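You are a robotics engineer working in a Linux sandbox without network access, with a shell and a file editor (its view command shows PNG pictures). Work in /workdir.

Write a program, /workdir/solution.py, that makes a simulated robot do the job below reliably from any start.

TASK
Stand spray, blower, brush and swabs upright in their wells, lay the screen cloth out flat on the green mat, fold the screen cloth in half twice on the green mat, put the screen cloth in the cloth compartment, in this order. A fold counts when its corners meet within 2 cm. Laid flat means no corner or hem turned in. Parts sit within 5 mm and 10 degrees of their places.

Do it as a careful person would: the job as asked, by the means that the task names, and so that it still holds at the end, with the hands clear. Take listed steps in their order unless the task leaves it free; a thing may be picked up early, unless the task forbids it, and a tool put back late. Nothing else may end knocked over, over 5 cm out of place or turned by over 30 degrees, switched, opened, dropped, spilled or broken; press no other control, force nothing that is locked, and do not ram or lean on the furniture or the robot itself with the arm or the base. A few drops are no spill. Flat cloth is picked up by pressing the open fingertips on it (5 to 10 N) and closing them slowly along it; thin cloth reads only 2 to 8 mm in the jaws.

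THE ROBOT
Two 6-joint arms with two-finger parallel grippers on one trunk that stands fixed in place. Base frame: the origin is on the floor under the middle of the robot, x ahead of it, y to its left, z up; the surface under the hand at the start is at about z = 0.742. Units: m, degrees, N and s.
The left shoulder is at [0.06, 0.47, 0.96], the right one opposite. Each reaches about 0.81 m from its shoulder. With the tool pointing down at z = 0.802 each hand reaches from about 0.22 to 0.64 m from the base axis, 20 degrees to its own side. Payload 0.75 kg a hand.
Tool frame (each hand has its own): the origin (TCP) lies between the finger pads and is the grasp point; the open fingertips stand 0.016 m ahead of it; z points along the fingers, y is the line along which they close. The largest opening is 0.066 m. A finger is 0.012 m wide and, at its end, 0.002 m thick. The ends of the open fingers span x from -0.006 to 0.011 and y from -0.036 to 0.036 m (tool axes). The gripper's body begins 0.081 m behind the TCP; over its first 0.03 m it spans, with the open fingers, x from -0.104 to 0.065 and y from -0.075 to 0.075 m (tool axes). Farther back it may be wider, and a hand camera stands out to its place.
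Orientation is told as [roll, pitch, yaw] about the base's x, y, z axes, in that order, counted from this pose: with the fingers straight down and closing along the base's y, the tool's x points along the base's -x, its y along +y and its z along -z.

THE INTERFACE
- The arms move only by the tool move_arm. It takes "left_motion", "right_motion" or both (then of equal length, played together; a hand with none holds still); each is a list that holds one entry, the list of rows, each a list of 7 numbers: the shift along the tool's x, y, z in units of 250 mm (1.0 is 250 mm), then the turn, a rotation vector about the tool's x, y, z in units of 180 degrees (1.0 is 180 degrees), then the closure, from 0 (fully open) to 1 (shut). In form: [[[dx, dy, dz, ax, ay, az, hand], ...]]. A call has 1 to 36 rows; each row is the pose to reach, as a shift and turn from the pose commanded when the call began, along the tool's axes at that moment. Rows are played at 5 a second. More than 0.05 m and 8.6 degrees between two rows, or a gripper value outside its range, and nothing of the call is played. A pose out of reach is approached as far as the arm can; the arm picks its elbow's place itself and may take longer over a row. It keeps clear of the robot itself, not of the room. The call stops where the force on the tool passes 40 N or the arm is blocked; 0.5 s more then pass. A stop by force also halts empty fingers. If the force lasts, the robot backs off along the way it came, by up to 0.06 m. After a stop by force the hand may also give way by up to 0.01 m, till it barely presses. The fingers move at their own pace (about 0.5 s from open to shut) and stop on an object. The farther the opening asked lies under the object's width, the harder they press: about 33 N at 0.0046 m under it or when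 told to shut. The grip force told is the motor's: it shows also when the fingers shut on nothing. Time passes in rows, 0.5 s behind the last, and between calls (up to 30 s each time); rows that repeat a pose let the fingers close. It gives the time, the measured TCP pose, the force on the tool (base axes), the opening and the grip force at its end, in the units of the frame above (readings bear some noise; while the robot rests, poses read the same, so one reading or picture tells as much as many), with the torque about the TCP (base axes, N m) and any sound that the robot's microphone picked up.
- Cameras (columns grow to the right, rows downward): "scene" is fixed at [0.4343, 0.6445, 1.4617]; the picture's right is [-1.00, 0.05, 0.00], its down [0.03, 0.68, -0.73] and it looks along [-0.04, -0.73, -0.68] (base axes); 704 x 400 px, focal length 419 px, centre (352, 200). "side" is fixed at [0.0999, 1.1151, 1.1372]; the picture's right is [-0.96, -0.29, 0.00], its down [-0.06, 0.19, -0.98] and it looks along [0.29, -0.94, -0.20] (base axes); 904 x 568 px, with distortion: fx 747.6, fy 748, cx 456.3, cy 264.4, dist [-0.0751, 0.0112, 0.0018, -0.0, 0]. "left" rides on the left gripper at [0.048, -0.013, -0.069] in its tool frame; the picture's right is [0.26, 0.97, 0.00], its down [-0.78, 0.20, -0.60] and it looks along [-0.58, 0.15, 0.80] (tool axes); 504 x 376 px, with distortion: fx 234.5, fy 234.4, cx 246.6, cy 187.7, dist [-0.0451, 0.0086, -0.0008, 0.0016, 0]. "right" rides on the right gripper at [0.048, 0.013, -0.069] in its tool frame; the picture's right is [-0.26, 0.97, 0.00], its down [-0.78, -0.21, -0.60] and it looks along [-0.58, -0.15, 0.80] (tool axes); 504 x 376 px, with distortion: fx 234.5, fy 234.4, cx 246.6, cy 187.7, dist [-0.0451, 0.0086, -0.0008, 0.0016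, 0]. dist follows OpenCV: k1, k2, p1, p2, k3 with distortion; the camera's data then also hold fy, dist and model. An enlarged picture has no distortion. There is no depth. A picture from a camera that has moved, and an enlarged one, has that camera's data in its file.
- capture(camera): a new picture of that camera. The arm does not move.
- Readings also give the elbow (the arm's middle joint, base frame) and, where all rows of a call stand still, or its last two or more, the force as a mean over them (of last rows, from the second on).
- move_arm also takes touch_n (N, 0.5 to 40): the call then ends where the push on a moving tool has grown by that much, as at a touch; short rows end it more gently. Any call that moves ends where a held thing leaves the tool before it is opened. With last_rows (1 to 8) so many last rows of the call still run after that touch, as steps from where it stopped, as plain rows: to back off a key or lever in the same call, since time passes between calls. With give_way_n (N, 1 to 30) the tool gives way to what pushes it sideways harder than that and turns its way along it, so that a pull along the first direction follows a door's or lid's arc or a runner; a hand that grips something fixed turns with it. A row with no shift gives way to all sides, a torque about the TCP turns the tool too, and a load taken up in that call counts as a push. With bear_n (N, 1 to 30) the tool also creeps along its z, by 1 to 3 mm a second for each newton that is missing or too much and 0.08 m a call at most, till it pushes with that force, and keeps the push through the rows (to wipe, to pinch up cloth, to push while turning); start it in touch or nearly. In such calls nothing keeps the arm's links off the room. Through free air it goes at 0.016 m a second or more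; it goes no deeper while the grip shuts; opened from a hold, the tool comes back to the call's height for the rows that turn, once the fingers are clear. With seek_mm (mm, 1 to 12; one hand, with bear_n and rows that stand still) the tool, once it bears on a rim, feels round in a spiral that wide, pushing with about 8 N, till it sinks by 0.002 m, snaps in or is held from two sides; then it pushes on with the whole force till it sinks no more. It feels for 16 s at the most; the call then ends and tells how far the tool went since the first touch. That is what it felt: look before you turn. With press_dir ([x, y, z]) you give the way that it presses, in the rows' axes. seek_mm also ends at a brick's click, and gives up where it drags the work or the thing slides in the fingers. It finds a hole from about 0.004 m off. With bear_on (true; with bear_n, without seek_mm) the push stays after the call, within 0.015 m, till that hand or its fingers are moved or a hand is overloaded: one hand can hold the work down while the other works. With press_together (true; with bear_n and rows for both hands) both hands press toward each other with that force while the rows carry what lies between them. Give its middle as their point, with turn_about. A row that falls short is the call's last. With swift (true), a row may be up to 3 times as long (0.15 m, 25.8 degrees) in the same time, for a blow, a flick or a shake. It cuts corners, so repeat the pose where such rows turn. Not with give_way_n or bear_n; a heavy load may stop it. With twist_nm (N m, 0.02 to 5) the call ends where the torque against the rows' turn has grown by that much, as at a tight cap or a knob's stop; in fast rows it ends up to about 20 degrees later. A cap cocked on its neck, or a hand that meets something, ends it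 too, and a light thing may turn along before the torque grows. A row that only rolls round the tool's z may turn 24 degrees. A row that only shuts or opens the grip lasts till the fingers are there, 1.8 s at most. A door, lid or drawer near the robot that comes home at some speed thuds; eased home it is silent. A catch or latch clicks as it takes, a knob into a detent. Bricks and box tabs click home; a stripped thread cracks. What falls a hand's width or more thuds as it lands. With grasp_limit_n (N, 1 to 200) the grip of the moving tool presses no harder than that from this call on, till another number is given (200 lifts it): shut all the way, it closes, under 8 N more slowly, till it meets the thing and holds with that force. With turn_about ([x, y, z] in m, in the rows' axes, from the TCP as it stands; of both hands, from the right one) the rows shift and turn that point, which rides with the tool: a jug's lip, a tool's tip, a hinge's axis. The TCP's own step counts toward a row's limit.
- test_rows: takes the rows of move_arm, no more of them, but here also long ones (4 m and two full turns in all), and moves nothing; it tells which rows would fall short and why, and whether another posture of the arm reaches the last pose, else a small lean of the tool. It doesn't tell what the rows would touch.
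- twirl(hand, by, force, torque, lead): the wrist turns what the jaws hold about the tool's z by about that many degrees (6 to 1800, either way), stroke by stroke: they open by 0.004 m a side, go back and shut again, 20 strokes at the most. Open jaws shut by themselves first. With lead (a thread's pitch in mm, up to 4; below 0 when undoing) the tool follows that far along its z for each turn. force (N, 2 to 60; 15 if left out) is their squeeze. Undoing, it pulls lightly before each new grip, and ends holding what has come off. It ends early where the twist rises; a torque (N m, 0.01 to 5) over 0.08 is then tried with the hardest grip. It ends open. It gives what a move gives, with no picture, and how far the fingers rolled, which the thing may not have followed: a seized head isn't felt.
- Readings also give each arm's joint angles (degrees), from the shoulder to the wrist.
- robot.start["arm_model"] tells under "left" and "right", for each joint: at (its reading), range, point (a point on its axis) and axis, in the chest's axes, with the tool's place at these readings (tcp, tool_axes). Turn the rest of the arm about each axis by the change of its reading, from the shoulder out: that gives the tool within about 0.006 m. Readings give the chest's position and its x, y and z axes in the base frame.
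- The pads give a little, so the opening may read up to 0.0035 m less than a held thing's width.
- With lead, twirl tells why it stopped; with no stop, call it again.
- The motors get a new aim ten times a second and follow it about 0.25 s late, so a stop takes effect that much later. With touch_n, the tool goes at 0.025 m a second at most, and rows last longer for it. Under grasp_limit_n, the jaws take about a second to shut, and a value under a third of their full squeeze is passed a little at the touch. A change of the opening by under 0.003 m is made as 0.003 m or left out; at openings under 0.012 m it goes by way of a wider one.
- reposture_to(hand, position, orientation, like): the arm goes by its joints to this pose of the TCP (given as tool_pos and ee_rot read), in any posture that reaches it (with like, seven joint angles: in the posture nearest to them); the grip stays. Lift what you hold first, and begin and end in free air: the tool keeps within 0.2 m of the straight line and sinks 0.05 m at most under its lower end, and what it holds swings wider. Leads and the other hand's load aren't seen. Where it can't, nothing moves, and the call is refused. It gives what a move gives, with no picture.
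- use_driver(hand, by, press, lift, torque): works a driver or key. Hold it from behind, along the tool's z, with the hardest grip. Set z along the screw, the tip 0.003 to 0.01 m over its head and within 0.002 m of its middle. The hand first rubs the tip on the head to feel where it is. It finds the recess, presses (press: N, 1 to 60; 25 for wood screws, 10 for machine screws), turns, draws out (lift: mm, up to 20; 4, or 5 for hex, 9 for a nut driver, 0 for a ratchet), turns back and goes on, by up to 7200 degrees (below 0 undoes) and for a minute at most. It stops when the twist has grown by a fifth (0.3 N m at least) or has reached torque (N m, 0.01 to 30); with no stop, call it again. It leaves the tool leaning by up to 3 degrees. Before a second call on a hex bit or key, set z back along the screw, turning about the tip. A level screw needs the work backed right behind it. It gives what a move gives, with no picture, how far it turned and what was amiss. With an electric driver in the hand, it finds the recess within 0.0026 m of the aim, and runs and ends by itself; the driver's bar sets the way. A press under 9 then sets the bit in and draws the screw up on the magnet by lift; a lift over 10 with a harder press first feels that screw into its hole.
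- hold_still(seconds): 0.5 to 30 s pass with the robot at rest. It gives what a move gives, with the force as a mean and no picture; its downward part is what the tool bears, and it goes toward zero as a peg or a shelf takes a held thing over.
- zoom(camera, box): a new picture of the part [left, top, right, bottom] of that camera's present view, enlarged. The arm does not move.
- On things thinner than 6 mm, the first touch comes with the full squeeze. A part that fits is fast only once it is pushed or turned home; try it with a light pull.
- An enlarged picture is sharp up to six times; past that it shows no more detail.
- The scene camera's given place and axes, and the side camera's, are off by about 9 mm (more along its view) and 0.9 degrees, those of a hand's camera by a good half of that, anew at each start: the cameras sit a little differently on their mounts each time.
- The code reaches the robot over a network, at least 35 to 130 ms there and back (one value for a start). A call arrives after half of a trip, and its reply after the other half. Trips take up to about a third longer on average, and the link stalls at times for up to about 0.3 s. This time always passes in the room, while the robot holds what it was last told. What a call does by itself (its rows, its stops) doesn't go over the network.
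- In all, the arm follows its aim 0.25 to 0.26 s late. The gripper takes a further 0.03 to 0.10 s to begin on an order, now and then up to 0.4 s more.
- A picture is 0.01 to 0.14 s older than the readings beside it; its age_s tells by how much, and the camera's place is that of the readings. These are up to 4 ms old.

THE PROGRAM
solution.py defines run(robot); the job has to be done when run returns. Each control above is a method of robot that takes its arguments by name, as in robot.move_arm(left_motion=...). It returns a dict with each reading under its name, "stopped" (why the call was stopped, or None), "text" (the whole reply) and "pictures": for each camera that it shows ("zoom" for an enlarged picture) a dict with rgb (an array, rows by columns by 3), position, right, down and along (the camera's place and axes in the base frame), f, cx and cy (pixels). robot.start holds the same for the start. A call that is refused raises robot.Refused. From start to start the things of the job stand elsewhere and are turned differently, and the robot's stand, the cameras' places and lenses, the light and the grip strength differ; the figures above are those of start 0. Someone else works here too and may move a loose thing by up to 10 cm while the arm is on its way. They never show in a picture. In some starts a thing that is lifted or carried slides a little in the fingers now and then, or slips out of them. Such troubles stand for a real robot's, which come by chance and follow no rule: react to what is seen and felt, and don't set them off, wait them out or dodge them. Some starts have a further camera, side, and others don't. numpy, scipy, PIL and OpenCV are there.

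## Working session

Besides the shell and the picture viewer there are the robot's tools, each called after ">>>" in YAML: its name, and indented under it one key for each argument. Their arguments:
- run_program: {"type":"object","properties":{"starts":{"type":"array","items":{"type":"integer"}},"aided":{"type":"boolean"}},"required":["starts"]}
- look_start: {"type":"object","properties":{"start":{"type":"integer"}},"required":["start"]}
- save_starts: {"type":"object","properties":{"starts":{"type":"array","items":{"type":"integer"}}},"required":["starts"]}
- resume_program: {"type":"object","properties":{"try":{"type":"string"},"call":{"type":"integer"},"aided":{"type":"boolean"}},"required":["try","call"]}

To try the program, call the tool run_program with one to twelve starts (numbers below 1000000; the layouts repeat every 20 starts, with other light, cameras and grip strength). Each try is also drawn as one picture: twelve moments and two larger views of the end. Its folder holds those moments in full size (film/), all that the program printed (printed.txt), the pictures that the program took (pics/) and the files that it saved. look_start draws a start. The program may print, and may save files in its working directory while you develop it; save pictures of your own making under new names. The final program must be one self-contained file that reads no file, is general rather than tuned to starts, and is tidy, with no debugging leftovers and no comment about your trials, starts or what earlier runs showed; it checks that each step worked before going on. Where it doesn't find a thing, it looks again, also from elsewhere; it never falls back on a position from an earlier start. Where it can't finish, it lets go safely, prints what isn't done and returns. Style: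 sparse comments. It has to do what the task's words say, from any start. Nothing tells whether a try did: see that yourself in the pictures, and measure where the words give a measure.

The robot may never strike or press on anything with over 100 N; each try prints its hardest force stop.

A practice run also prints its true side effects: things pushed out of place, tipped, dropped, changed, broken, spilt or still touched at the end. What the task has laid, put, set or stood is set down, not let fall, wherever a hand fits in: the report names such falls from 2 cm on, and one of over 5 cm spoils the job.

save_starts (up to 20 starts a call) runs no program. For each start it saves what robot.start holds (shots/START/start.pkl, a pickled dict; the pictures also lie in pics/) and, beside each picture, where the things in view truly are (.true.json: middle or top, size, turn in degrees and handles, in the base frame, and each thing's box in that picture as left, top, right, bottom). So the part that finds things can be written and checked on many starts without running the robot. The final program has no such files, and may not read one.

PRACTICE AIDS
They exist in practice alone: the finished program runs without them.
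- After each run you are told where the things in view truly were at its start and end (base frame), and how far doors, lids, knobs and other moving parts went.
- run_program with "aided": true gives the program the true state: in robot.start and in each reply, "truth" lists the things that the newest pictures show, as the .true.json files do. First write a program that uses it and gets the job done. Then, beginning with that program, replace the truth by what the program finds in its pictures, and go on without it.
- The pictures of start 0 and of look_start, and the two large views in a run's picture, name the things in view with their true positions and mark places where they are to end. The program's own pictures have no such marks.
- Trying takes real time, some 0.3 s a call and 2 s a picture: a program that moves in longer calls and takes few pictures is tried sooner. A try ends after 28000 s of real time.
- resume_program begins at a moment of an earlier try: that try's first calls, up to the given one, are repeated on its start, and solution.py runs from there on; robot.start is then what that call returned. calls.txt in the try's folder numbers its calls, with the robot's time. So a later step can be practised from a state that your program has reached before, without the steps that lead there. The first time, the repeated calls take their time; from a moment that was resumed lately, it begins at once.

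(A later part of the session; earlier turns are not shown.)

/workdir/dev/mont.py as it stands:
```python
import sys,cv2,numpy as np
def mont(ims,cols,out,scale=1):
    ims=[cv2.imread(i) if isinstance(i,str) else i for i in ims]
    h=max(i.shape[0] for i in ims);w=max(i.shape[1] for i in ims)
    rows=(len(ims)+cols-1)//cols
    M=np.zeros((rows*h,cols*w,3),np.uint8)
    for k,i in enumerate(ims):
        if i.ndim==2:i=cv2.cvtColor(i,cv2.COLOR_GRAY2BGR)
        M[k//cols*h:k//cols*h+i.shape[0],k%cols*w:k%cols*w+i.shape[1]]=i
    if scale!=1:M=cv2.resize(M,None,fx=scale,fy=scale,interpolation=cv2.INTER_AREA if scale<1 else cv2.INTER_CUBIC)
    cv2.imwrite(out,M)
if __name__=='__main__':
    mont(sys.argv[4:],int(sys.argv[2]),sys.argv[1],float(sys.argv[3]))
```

>>> run_program:
  starts: [3,7,9,12,17,18]
  aided: true

```text
start 3: the program ran to its end; ended at 130 s after 76 calls; force stops 0; side effects: care cloth is still touched; picture: runs/010_start3/film.png
truly, at the start (base frame, m): spray bottle middle [0.587, 0.405, 0.799], turned 30.0 degrees; air blower middle [0.556, 0.249, 0.802], turned 142.0 degrees; dust brush middle [0.546, 0.136, 0.795], turned -71.0 degrees; swab tube middle [0.594, 0.329, 0.784], turned -126.0 degrees; screen cloth middle [0.371, 0.138, 0.762], its own corners [[0.395, 0.253, 0.744], [0.358, 0.152, 0.741], [0.444, 0.033, 0.743], [0.347, 0.194, 0.773]], 19% lying open; green mat top [0.46, -0.12, 0.742], turned 90.0 degrees; cloth compartment top [0.386, -0.455, 0.744], turned -90.0 degrees; network lead middle [0.376, 0.45, 0.743]; network plug middle [0.512, 0.421, 0.747], turned -90.0 degrees; kit case middle [0.42, -0.455, 0.754], turned -90.0 degrees; network plug middle [0.512, 0.479, 0.747], turned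 -90.0 degrees
truly, at the end (base frame, m): spray bottle middle [0.587, 0.405, 0.799], turned 30.0 degrees; air blower middle [0.556, 0.249, 0.802], turned 142.0 degrees; dust brush middle [0.546, 0.136, 0.795], turned -71.0 degrees; swab tube middle [0.594, 0.329, 0.784], turned -126.0 degrees; screen cloth middle [0.343, -0.135, 0.753], its own corners [[0.318, 0.06, 0.747], [0.373, -0.102, 0.743], [0.405, -0.278, 0.786], [0.375, -0.137, 0.743]], 43% lying open; green mat top [0.46, -0.12, 0.742], turned 90.0 degrees; cloth compartment top [0.386, -0.455, 0.744], turned -90.0 degrees; kit case middle [0.42, -0.455, 0.754], turned -90.0 degrees; sound lead middle [0.376, 0.575, 0.743]; network lead middle [0.376, 0.45, 0.743]; sound plug middle [0.513, 0.546, 0.745], turned -90.0 degrees; network plug middle [0.512, 0.479, 0.747], turned -90.0 degrees; network plug middle [0.512, 0.421, 0.747], turned -90.0 degrees
CHECKPOINT cal call 49 time 71.1
s0 c 50 t 71.1 w 89 [[0.395, 0.253, 0.744], [0.358, 0.152, 0.741], [0.444, 0.033, 0.743], [0.347, 0.194, 0.773]] 0.19 [0.0659, 0.0659]
gap 0.0048
s1 c 54 t 86.6 w 122 [[0.391, -0.083, 1.086], [0.398, -0.134, 1.078], [0.421, -0.141, 0.884], [0.359, -0.069, 1.03]] 0.11 [0.0046, 0.0659]
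s2 c 59 t 97.4 w 154 [[0.343, 0.171, 0.741], [0.341, 0.098, 0.741], [0.402, -0.081, 0.743], [0.335, 0.097, 0.741]] 0.27 [0.0498, 0.0659]
pinch right gap 0.0023 0.759783862185091 [ 0.378 -0.061  0.76 ]
CHECKPOINT hang call 67 time 116.4
s3 c 68 t 116.4 w 214 [[0.405, 0.03, 0.804], [0.343, -0.028, 0.92], [0.377, -0.034, 1.181], [0.349, -0.035, 0.918]] 0.11 [0.0498, 0.0023]
s4 c 72 t 121.3 w 234 [[0.291, 0.001, 0.799], [0.375, 0.012, 0.918], [0.372, -0.002, 1.204], [0.376, 0.017, 0.915]] 0.11 [0.0498, 0.0021]
s5 c 76 t 130.3 w 260 [[0.318, 0.06, 0.747], [0.373, -0.102, 0.743], [0.405, -0.278, 0.786], [0.375, -0.137, 0.743]] 0.43 [0.0498, 0.0021]
CHECKPOINT laid call 76 time 130.3

start 7: the program crashed; ended at 99 s after 63 calls; force stops 0; side effects: none; picture: runs/010_start7/film.png
truly, at the start (base frame, m): spray bottle middle [0.421, 0.344, 0.799], turned -60.0 degrees; air blower middle [0.539, 0.226, 0.802], turned 24.0 degrees; dust brush middle [0.641, 0.108, 0.795], turned -87.0 degrees; swab tube middle [0.662, 0.193, 0.784], turned 82.0 degrees; screen cloth middle [0.325, 0.168, 0.757], its own corners [[0.279, 0.258, 0.741], [0.33, 0.173, 0.741], [0.408, 0.109, 0.741], [0.229, 0.13, 0.741]], 26% lying open; green mat top [0.46, -0.12, 0.742], turned 90.0 degrees; cloth compartment top [0.386, -0.455, 0.744], turned -90.0 degrees; sound lead middle [0.376, 0.575, 0.743]; video plug middle [0.511, 0.671, 0.746], turned -90.0 degrees; sound plug middle [0.513, 0.604, 0.745], turned -90.0 degrees; sound plug middle [0.513, 0.546, 0.745], turned -90.0 degrees; network lead middle [0.376, 0.45, 0.743]; network plug middle [0.512, 0.479, 0.747], turned -90.0 degrees; network plug middle [0.512, 0.421, 0.747], turned -90.0 degrees; kit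 case middle [0.42, -0.455, 0.754], turned -90.0 degrees
truly, at the end (base frame, m): spray bottle middle [0.421, 0.344, 0.799], turned -60.0 degrees; air blower middle [0.539, 0.226, 0.802], turned 24.0 degrees; dust brush middle [0.641, 0.108, 0.795], turned -87.0 degrees; swab tube middle [0.662, 0.193, 0.784], turned 82.0 degrees; screen cloth middle [0.323, 0.167, 0.755], its own corners [[0.277, 0.259, 0.741], [0.331, 0.173, 0.741], [0.408, 0.109, 0.741], [0.229, 0.13, 0.741]], 27% lying open; green mat top [0.46, -0.12, 0.742], turned 90.0 degrees; cloth compartment top [0.386, -0.455, 0.744], turned -90.0 degrees; sound lead middle [0.376, 0.575, 0.743]; network lead middle [0.376, 0.45, 0.743]; kit case middle [0.42, -0.455, 0.754], turned -90.0 degrees; sound plug middle [0.513, 0.546, 0.745], turned -90.0 degrees; network plug middle [0.512, 0.479, 0.747], turned -90.0 degrees; sound plug middle [0.513, 0.604, 0.745], turned -90.0 degrees; network plug middle [0.512, 0.421, 0.747], turned -90.0 degrees; video plug middle [0.511, 0.671, 0.746], turned -90.0 degrees
   [47] move_arm note: left hand out of reach, approached as far as the arm can: row 10 (row 10: joint 5 at its end (1 is at the shoulder); short by 0.012 m and 3.0 degrees)
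CHECKPOINT cal call 52 time 72.3
s0 c 53 t 72.3 w 101 [[0.279, 0.258, 0.741], [0.33, 0.173, 0.741], [0.408, 0.109, 0.741], [0.229, 0.13, 0.741]] 0.26 [0.0659, 0.0659]
gap 0.0
s1 c 58 t 88.6 w 115 [[0.277, 0.259, 0.741], [0.331, 0.173, 0.741], [0.408, 0.109, 0.741], [0.229, 0.13, 0.741]] 0.27 [0.0, 0.0659]
s2 c 63 t 99.3 w 127 [[0.277, 0.259, 0.741], [0.331, 0.173, 0.741], [0.408, 0.109, 0.741], [0.229, 0.13, 0.741]] 0.27 [0.05, 0.0659]
Traceback (most recent call last):
  File "solution.py", line 737, in run
    R=tool_for(Rt,at(xy,.745),bearing(d)+90); ok=pinch(rig,'right',xy,R,.04); save('h2.png',rig.look('right').rgb)
                                                 ~~~~~^^^^^^^^^^^^^^^^^^^^^^
  File "solution.py", line 717, in pinch
    rig.move(speed=.22,closures={h:1-opening/JAW},**{h:([(at(a.goal[0],high+.03),a.goal[1])] if a.goal[0][2]<high else [])+[tipat(xy,high,R),tipat(xy,.79,R)]}); rig.settle(h,within=.002)
                                                                                                                            ~~~~~^^^^^^^^^^^
  File "solution.py", line 714, in tipat
    def tipat(xy,z,R): return (at(xy,z)-R[:,2]*TIP,R)
                                        ~^^^^^
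TypeError: 'NoneType' object is not subscriptable

start 9: the program ran to its end; ended at 141 s after 76 calls; force stops 0; side effects: care cloth is still touched; picture: runs/010_start9/film.png
truly, at the start (base frame, m): spray bottle middle [0.465, 0.302, 0.799], turned 101.0 degrees; air blower middle [0.516, 0.177, 0.802], turned 6.0 degrees; dust brush middle [0.505, 0.112, 0.795], turned -82.0 degrees; swab tube middle [0.601, 0.192, 0.784], turned 33.0 degrees; screen cloth middle [0.349, 0.184, 0.759], its own corners [[0.36, 0.303, 0.744], [0.319, 0.194, 0.741], [0.433, 0.111, 0.759], [0.303, 0.237, 0.743]], 23% lying open; green mat top [0.46, -0.12, 0.742], turned 90.0 degrees; cloth compartment top [0.386, -0.455, 0.744], turned -90.0 degrees; sound lead middle [0.376, 0.575, 0.743]; video plug middle [0.511, 0.671, 0.746], turned -90.0 degrees; kit case middle [0.42, -0.455, 0.754], turned -90.0 degrees; sound plug middle [0.513, 0.604, 0.745], turned -90.0 degrees; sound plug middle [0.513, 0.546, 0.745], turned -90.0 degrees; network lead middle [0.376, 0.45, 0.743]; network plug middle [0.512, 0.479, 0.747], turned -90.0 degrees
truly, at the end (base frame, m): spray bottle middle [0.465, 0.302, 0.799], turned 101.0 degrees; air blower middle [0.516, 0.177, 0.802], turned 6.0 degrees; dust brush middle [0.505, 0.112, 0.795], turned -82.0 degrees; swab tube middle [0.601, 0.192, 0.784], turned 33.0 degrees; screen cloth middle [0.334, -0.174, 0.754], its own corners [[0.279, -0.002, 0.743], [0.383, -0.122, 0.743], [0.408, -0.268, 0.772], [0.355, -0.144, 0.743]], 33% lying open; green mat top [0.46, -0.12, 0.742], turned 90.0 degrees; cloth compartment top [0.386, -0.455, 0.744], turned -90.0 degrees; kit case middle [0.42, -0.455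, 0.754], turned -90.0 degrees; sound lead middle [0.376, 0.575, 0.743]; network lead middle [0.376, 0.45, 0.743]; sound plug middle [0.513, 0.546, 0.745], turned -90.0 degrees; network plug middle [0.512, 0.479, 0.747], turned -90.0 degrees; sound plug middle [0.513, 0.604, 0.745], turned -90.0 degrees; network plug middle [0.512, 0.421, 0.747], turned -90.0 degrees
CHECKPOINT cal call 49 time 73.6
s0 c 50 t 73.6 w 98 [[0.36, 0.303, 0.744], [0.319, 0.194, 0.741], [0.433, 0.111, 0.759], [0.303, 0.237, 0.743]] 0.23 [0.066, 0.066]
gap 0.0049
s1 c 54 t 95.2 w 140 [[0.385, -0.088, 1.081], [0.388, -0.111, 1.038], [0.426, -0.124, 0.865], [0.382, -0.098, 0.963]] 0.11 [0.0045, 0.066]
s2 c 59 t 106.5 w 165 [[0.352, 0.191, 0.746], [0.322, 0.107, 0.741], [0.408, -0.081, 0.743], [0.376, 0.035, 0.743]] 0.27 [0.0495, 0.066]
pinch right gap 0.0036 0.759183776958184 [ 0.38  -0.067  0.759]
CHECKPOINT hang call 67 time 126.2
s3 c 68 t 126.2 w 214 [[0.332, 0.068, 0.839], [0.335, -0.047, 0.913], [0.393, -0.023, 1.18], [0.387, -0.032, 0.997]] 0.12 [0.0495, 0.0034]
s4 c 72 t 131.5 w 232 [[0.297, -0.026, 0.838], [0.414, -0.031, 0.92], [0.371, 0.008, 1.203], [0.39, 0.012, 0.997]] 0.11 [0.0495, 0.0031]
s5 c 76 t 140.9 w 267 [[0.279, -0.002, 0.743], [0.383, -0.122, 0.743], [0.408, -0.268, 0.772], [0.355, -0.144, 0.743]] 0.33 [0.0495, 0.0032]
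CHECKPOINT laid call 76 time 140.9

start 12: the program ran to its end; ended at 139 s after 76 calls; force stops 0; side effects: care cloth is still touched; picture: runs/010_start12/film.png
truly, at the start (base frame, m): spray bottle middle [0.671, 0.18, 0.799], turned -5.0 degrees; air blower middle [0.531, 0.235, 0.802], turned -98.0 degrees; dust brush middle [0.54, 0.17, 0.795], turned -102.0 degrees; swab tube middle [0.41, 0.357, 0.784], turned 119.0 degrees; screen cloth middle [0.33, 0.152, 0.759], its own corners [[0.305, 0.256, 0.741], [0.335, 0.163, 0.741], [0.421, 0.034, 0.743], [0.272, 0.184, 0.772]], 20% lying open; green mat top [0.46, -0.12, 0.742], turned 90.0 degrees; cloth compartment top [0.386, -0.455, 0.744], turned -90.0 degrees; network lead middle [0.376, 0.45, 0.743]; network plug middle [0.512, 0.421, 0.747], turned -90.0 degrees
truly, at the end (base frame, m): spray bottle middle [0.671, 0.18, 0.799], turned -5.0 degrees; air blower middle [0.531, 0.235, 0.802], turned -98.0 degrees; dust brush middle [0.54, 0.17, 0.795], turned -102.0 degrees; swab tube middle [0.41, 0.357, 0.784], turned 119.0 degrees; screen cloth middle [0.371, -0.147, 0.757], its own corners [[0.371, -0.011, 0.744], [0.387, -0.047, 0.744], [0.358, -0.293, 0.769], [0.36, -0.12, 0.743]], 28% lying open; green mat top [0.46, -0.12, 0.742], turned 90.0 degrees; cloth compartment top [0.386, -0.455, 0.744], turned -90.0 degrees; kit case middle [0.42, -0.455, 0.754], turned -90.0 degrees; sound lead middle [0.376, 0.575, 0.743]; network lead middle [0.376, 0.45, 0.743]; sound plug middle [0.513, 0.546, 0.745], turned -90.0 degrees; network plug middle [0.512, 0.479, 0.747], turned -90.0 degrees; sound plug middle [0.513, 0.604, 0.745], turned -90.0 degrees; network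 plug middle [0.512, 0.421, 0.747], turned -90.0 degrees; video plug middle [0.511, 0.671, 0.746], turned -90.0 degrees
CHECKPOINT cal call 49 time 72.8
s0 c 50 t 72.8 w 100 [[0.305, 0.256, 0.741], [0.335, 0.163, 0.741], [0.421, 0.034, 0.743], [0.272, 0.184, 0.772]] 0.2 [0.066, 0.066]
gap 0.0047
s1 c 54 t 93.6 w 148 [[0.393, -0.085, 1.039], [0.42, -0.121, 1.028], [0.436, -0.108, 0.893], [0.359, -0.113, 0.971]] 0.13 [0.0043, 0.066]
s2 c 59 t 104.5 w 175 [[0.342, 0.146, 0.741], [0.376, 0.078, 0.743], [0.448, -0.086, 0.748], [0.304, -0.041, 0.743]] 0.31 [0.0502, 0.066]
pinch right gap 0.0025 0.7592305583810967 [ 0.445 -0.052  0.759]
CHECKPOINT hang call 67 time 124.5
s3 c 68 t 124.5 w 223 [[0.39, -0.018, 0.84], [0.347, 0.023, 0.929], [0.379, -0.039, 1.175], [0.384, -0.034, 0.995]] 0.11 [0.0502, 0.0022]
s4 c 72 t 129.6 w 237 [[0.377, -0.033, 0.853], [0.385, 0.031, 0.939], [0.347, -0.027, 1.177], [0.369, -0.039, 1.008]] 0.11 [0.0502, 0.0019]
s5 c 76 t 138.7 w 266 [[0.371, -0.011, 0.744], [0.387, -0.047, 0.744], [0.358, -0.293, 0.769], [0.36, -0.12, 0.743]] 0.28 [0.0502, 0.0019]
CHECKPOINT laid call 76 time 138.7

start 17: the program ran to its end; ended at 142 s after 76 calls; force stops 0; side effects: care cloth is still touched; picture: runs/010_start17/film.png
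truly, at the start (base frame, m): spray bottle middle [0.646, 0.205, 0.799], turned -66.0 degrees; air blower middle [0.552, 0.247, 0.802], turned -117.0 degrees; dust brush middle [0.5, 0.131, 0.795], turned -88.0 degrees; swab tube middle [0.588, 0.377, 0.784], turned 38.0 degrees; screen cloth middle [0.372, 0.136, 0.764], its own corners [[0.331, 0.237, 0.741], [0.36, 0.126, 0.741], [0.465, 0.096, 0.748], [0.306, 0.131, 0.741]], 18% lying open; green mat top [0.46, -0.12, 0.742], turned 90.0 degrees; cloth compartment top [0.386, -0.455, 0.744], turned -90.0 degrees; sound lead middle [0.376, 0.575, 0.743]; video plug middle [0.51, 0.671, 0.746], turned -90.0 degrees; sound plug middle [0.513, 0.604, 0.745], turned -90.0 degrees; sound plug middle [0.513, 0.546, 0.745], turned -90.0 degrees; network lead middle [0.376, 0.45, 0.743]; network plug middle [0.512, 0.479, 0.747], turned -90.0 degrees; network plug middle [0.512, 0.421, 0.747], turned -90.0 degrees
truly, at the end (base frame, m): spray bottle middle [0.646, 0.205, 0.799], turned -66.0 degrees; air blower middle [0.552, 0.247, 0.802], turned -117.0 degrees; dust brush middle [0.5, 0.131, 0.795], turned -88.0 degrees; swab tube middle [0.588, 0.377, 0.784], turned 38.0 degrees; screen cloth middle [0.39, -0.211, 0.757], its own corners [[0.373, -0.065, 0.743], [0.324, -0.137, 0.745], [0.353, -0.278, 0.765], [0.36, -0.248, 0.767]], 25% lying open; green mat top [0.46, -0.12, 0.742], turned 90.0 degrees; cloth compartment top [0.386, -0.455, 0.744], turned -90.0 degrees; kit case middle [0.42, -0.455, 0.754], turned -90.0 degrees; sound lead middle [0.376, 0.575, 0.743]; network lead middle [0.376, 0.45, 0.743]; sound plug middle [0.513, 0.546, 0.745], turned -90.0 degrees; network plug middle [0.512, 0.479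, 0.747], turned -90.0 degrees; sound plug middle [0.513, 0.604, 0.745], turned -90.0 degrees; network plug middle [0.512, 0.421, 0.747], turned -90.0 degrees; video plug middle [0.51, 0.671, 0.746], turned -90.0 degrees
CHECKPOINT cal call 49 time 72.2
s0 c 50 t 72.2 w 95 [[0.331, 0.237, 0.741], [0.36, 0.126, 0.741], [0.465, 0.096, 0.748], [0.306, 0.131, 0.741]] 0.18 [0.066, 0.066]
gap 0.0033
s1 c 54 t 88.9 w 130 [[0.353, -0.086, 1.039], [0.365, -0.133, 1.059], [0.352, -0.138, 0.912], [0.329, -0.101, 0.992]] 0.11 [0.0033, 0.066]
s2 c 59 t 104.8 w 172 [[0.306, 0.146, 0.741], [0.312, 0.051, 0.743], [0.338, -0.09, 0.761], [0.276, -0.039, 0.743]] 0.28 [0.0503, 0.066]
pinch right gap 0.0067 0.7576650151687037 [ 0.36  -0.063  0.758]
CHECKPOINT hang call 67 time 127.8
s3 c 68 t 127.8 w 256 [[0.309, 0.038, 0.938], [0.411, -0.039, 0.962], [0.351, -0.037, 1.15], [0.358, -0.016, 1.109]] 0.11 [0.0503, 0.0036]
s4 c 72 t 132.9 w 273 [[0.403, 0.043, 0.938], [0.345, -0.071, 0.957], [0.338, 0.0, 1.176], [0.348, -0.007, 1.116]] 0.11 [0.0503, 0.0034]
s5 c 76 t 142.0 w 302 [[0.373, -0.065, 0.743], [0.324, -0.137, 0.745], [0.353, -0.278, 0.765], [0.36, -0.248, 0.767]] 0.25 [0.0503, 0.0033]
CHECKPOINT laid call 76 time 142.0

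start 18: the program ran to its end; ended at 142 s after 76 calls; force stops 1, the hardest at 40 N; side effects: care cloth is still touched; picture: runs/010_start18/film.png
truly, at the start (base frame, m): spray bottle middle [0.699, 0.271, 0.799], turned -153.0 degrees; air blower middle [0.529, 0.188, 0.802], turned -11.0 degrees; dust brush middle [0.552, 0.114, 0.795], turned -79.0 degrees; swab tube middle [0.496, 0.313, 0.784], turned 0.0 degrees; screen cloth middle [0.332, 0.182, 0.76], its own corners [[0.331, 0.285, 0.741], [0.341, 0.195, 0.741], [0.42, 0.075, 0.743], [0.243, 0.207, 0.751]], 21% lying open; green mat top [0.46, -0.12, 0.742], turned 90.0 degrees; cloth compartment top [0.386, -0.455, 0.744], turned -90.0 degrees; sound lead middle [0.376, 0.575, 0.743]; video plug middle [0.511, 0.671, 0.746], turned -90.0 degrees; sound plug middle [0.513, 0.604, 0.745], turned -90.0 degrees; sound plug middle [0.513, 0.546, 0.745], turned -90.0 degrees; network lead middle [0.376, 0.45, 0.743]; network plug middle [0.512, 0.479, 0.747], turned -90.0 degrees; kit case middle [0.42, -0.455, 0.754], turned -90.0 degrees
truly, at the end (base frame, m): spray bottle middle [0.699, 0.271, 0.799], turned -153.0 degrees; air blower middle [0.529, 0.188, 0.802], turned -11.0 degrees; dust brush middle [0.552, 0.114, 0.795], turned -79.0 degrees; swab tube middle [0.496, 0.313, 0.784], turned 0.0 degrees; screen cloth middle [0.377, -0.121, 0.752], its own corners [[0.376, 0.077, 0.743], [0.364, -0.093, 0.743], [0.359, -0.294, 0.765], [0.351, -0.118, 0.743]], 48% lying open; green mat top [0.46, -0.12, 0.742], turned 90.0 degrees; cloth compartment top [0.386, -0.455, 0.744], turned -90.0 degrees; kit case middle [0.42, -0.455, 0.754], turned -90.0 degrees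; sound lead middle [0.376, 0.575, 0.743]; network lead middle [0.376, 0.45, 0.743]; sound plug middle [0.513, 0.546, 0.745], turned -90.0 degrees; network plug middle [0.512, 0.479, 0.747], turned -90.0 degrees; sound plug middle [0.513, 0.604, 0.745], turned -90.0 degrees; network plug middle [0.512, 0.421, 0.747], turned -90.0 degrees
hand): the force on the tool passed its limit at 40 N (the readings are from after the stop); the commanded pose is now the measured one
   [45] move_arm note: left hand out of reach, approached as far as the arm can: row 10 (row 10: joint 5 at its end (1 is at the shoulder); short by 0.011 m and 3.0 degrees) | stops so far: 1, the hardest at 40 N
   [47] reposture_to note: stops so far: 1, the hardest at 40 N
   [48] move_arm note: stops so far: 1, the hardest at 40 N
CHECKPOINT cal call 50 time 74.2
s0 c 51 t 74.2 w 104 [[0.331, 0.285, 0.741], [0.341, 0.195, 0.741], [0.42, 0.075, 0.743], [0.243, 0.207, 0.751]] 0.21 [0.066, 0.066]
   [52] move_arm note: stops so far: 1, the hardest at 40 N
   [53] move_arm note: stops so far: 1, the hardest at 40 N
gap 0.0057
   [54] move_arm note: stops so far: 1, the hardest at 40 N
s1 c 55 t 96.1 w 150 [[0.401, -0.103, 1.043], [0.424, -0.155, 1.031], [0.401, -0.2, 0.872], [0.397, -0.125, 0.951]] 0.14 [0.0039, 0.066]
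   [56] move_arm note: stops so far: 1, the hardest at 40 N
   [57] move_arm note: stops so far: 1, the hardest at 40 N
   [58] move_arm note: stops so far: 1, the hardest at 40 N
   [59] move_arm note: stops so far: 1, the hardest at 40 N
s2 c 60 t 107.4 w 178 [[0.341, 0.156, 0.741], [0.402, 0.101, 0.749], [0.4, -0.104, 0.743], [0.346, 0.026, 0.77]] 0.32 [0.0499, 0.066]
   [61] move_arm note: stops so far: 1, the hardest at 40 N
   [62] move_arm note: stops so far: 1, the hardest at 40 N
   [63] move_arm note: stops so far: 1, the hardest at 40 N
   [64] move_arm note: stops so far: 1, the hardest at 40 N
pinch right gap 0.0023 0.7597673774773978 [ 0.39  -0.073  0.76 ]
   [66] move_arm note: stops so far: 1, the hardest at 40 N
   [67] move_arm note: stops so far: 1, the hardest at 40 N
CHECKPOINT hang call 67 time 127.4
s3 c 68 t 127.4 w 221 [[0.364, 0.009, 0.802], [0.375, -0.031, 0.928], [0.385, -0.037, 1.166], [0.391, -0.023, 0.923]] 0.11 [0.0499, 0.0021]
   [70] reposture_to note: stops so far: 1, the hardest at 40 N
   [71] move_arm note: stops so far: 1, the hardest at 40 N
s4 c 72 t 132.6 w 237 [[0.391, 0.009, 0.822], [0.351, -0.009, 0.95], [0.351, -0.026, 1.172], [0.386, -0.029, 0.949]] 0.11 [0.0499, 0.0021]
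   [74] move_arm note: stops so far: 1, the hardest at 40 N
   [75] move_arm note: stops so far: 1, the hardest at 40 N
s5 c 76 t 141.8 w 264 [[0.376, 0.077, 0.743], [0.364, -0.093, 0.743], [0.359, -0.294, 0.765], [0.351, -0.118, 0.743]] 0.48 [0.0499, 0.0021]
CHECKPOINT laid call 76 time 141.8
```

```bash
cd /workdir; F=""; for R in runs/010*; do F="$F $R/s0.png $R/s2.png $R/s3.png $R/s5.png"; done; python3 dev/mont.py view/a.png 4 0.65 $F
```

```text
[ WARN:0@0.145] global loadsave.cpp:275 findDecoder imread_('runs/010_start7/s3.png'): can't open/read file: check file path/integrity
[ WARN:0@0.145] global loadsave.cpp:275 findDecoder imread_('runs/010_start7/s5.png'): can't open/read file: check file path/integrity
Traceback (most recent call last):
  File "/workdir/dev/mont.py", line 13, in <module>
    mont(sys.argv[4:],int(sys.argv[2]),sys.argv[1],float(sys.argv[3]))
    ~~~~^^^^^^^^^^^^^^^^^^^^^^^^^^^^^^^^^^^^^^^^^^^^^^^^^^^^^^^^^^^^^^
  File "/workdir/dev/mont.py", line 4, in mont
    h=max(i.shape[0] for i in ims);w=max(i.shape[1] for i in ims)
  File "/workdir/dev/mont.py", line 4, in <genexpr>
    h=max(i.shape[0] for i in ims);w=max(i.shape[1] for i in ims)
          ^^^^^^^
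AttributeError: 'NoneType' object has no attribute 'shape'
```

View /workdir/view/a.png

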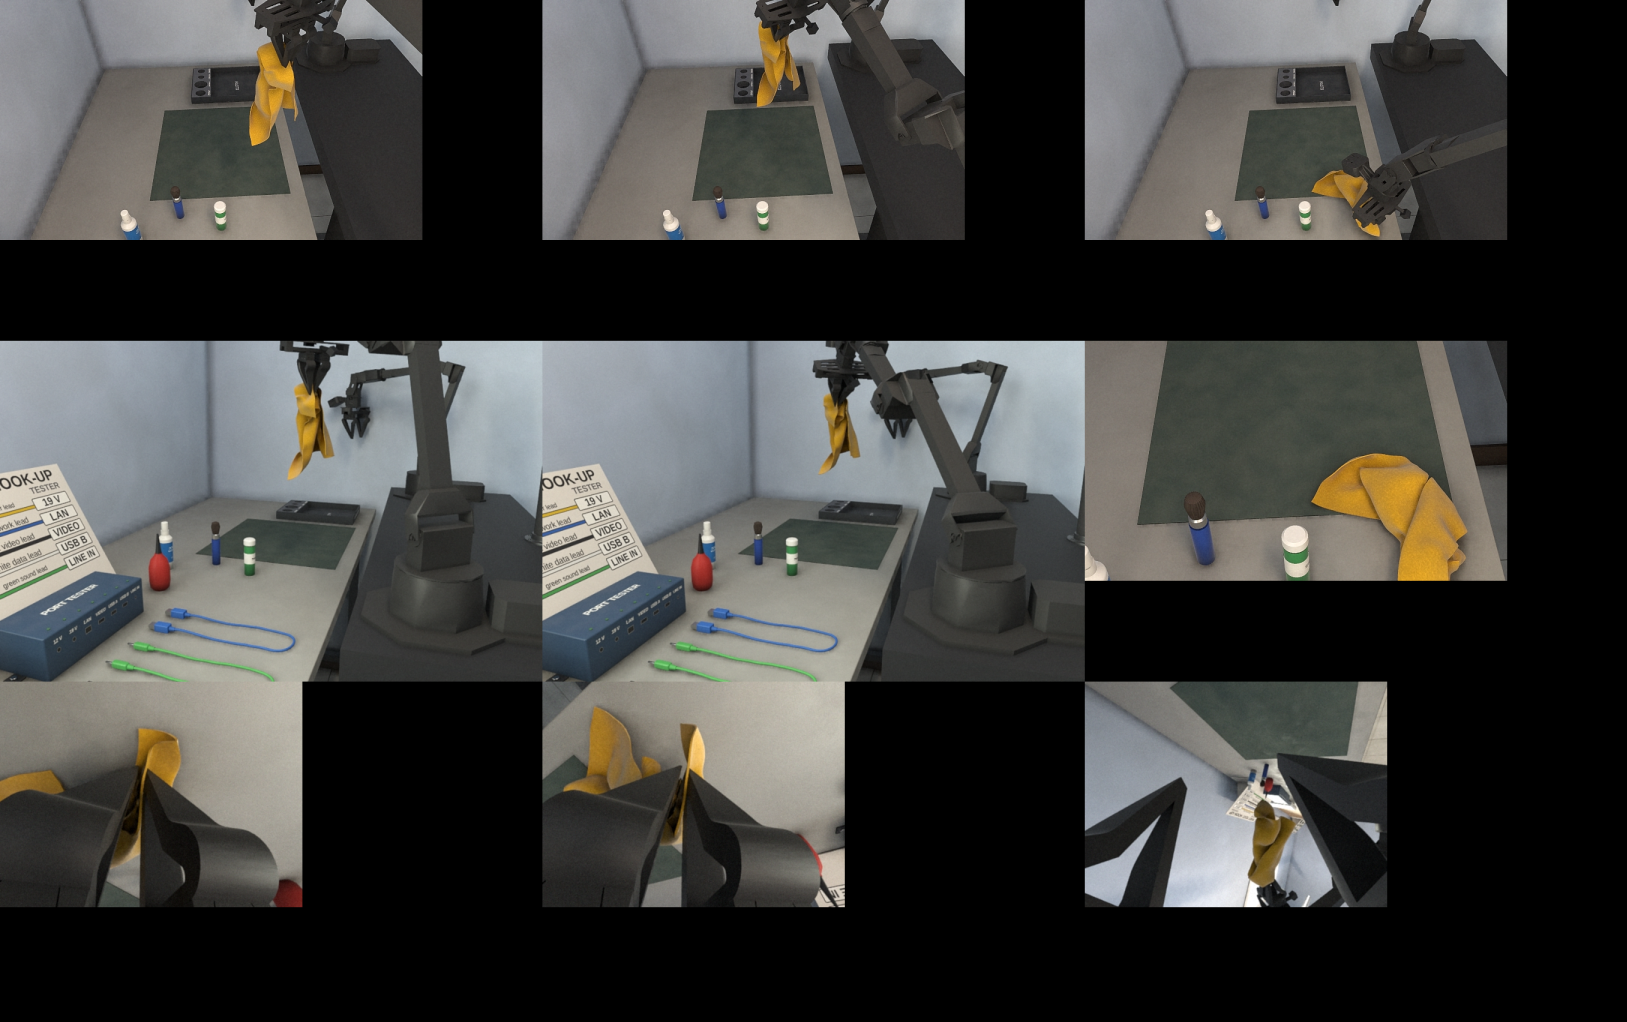

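```bash
cd /workdir && ls src dev runs && wc -l src/* dev/*.py
```

```text
dev:
__pycache__
base0.py
build.py
cal0.pkl
cal2.pkl
cal5.pkl
cal8.pkl
cam0.py
devtools.py
fit0.py
fit1.py
fit2.py
fit3.py
fit4.py
lib.py
mont.py
t1.py
t2.py
t3.py
x1.py
x2.py
x3.py
x4.py
x5.py
xlib.py

runs:
002_start0
003_start0
003_start2
003_start5
003_start8
004_start1
004_start6
005_start6
006_start1
006_start6
006_start9
007_start1
007_start6
008_start0
009_start0
010_start12
010_start17
010_start18
010_start3
010_start7
010_start9

src:
a_geometry.py
b_arms.py
c_calibration.py
  152 src/a_geometry.py
  306 src/b_arms.py
  189 src/c_calibration.py
   40 dev/base0.py
    8 dev/build.py
   12 dev/cam0.py
   35 dev/devtools.py
   62 dev/fit0.py
   46 dev/fit1.py
   40 dev/fit2.py
   20 dev/fit3.py
   19 dev/fit4.py
  651 dev/lib.py
   13 dev/mont.py
   14 dev/t1.py
    7 dev/t2.py
    6 dev/t3.py
   22 dev/x1.py
   26 dev/x2.py
   22 dev/x3.py
   12 dev/x4.py
   24 dev/x5.py
   33 dev/xlib.py
 1759 total
```

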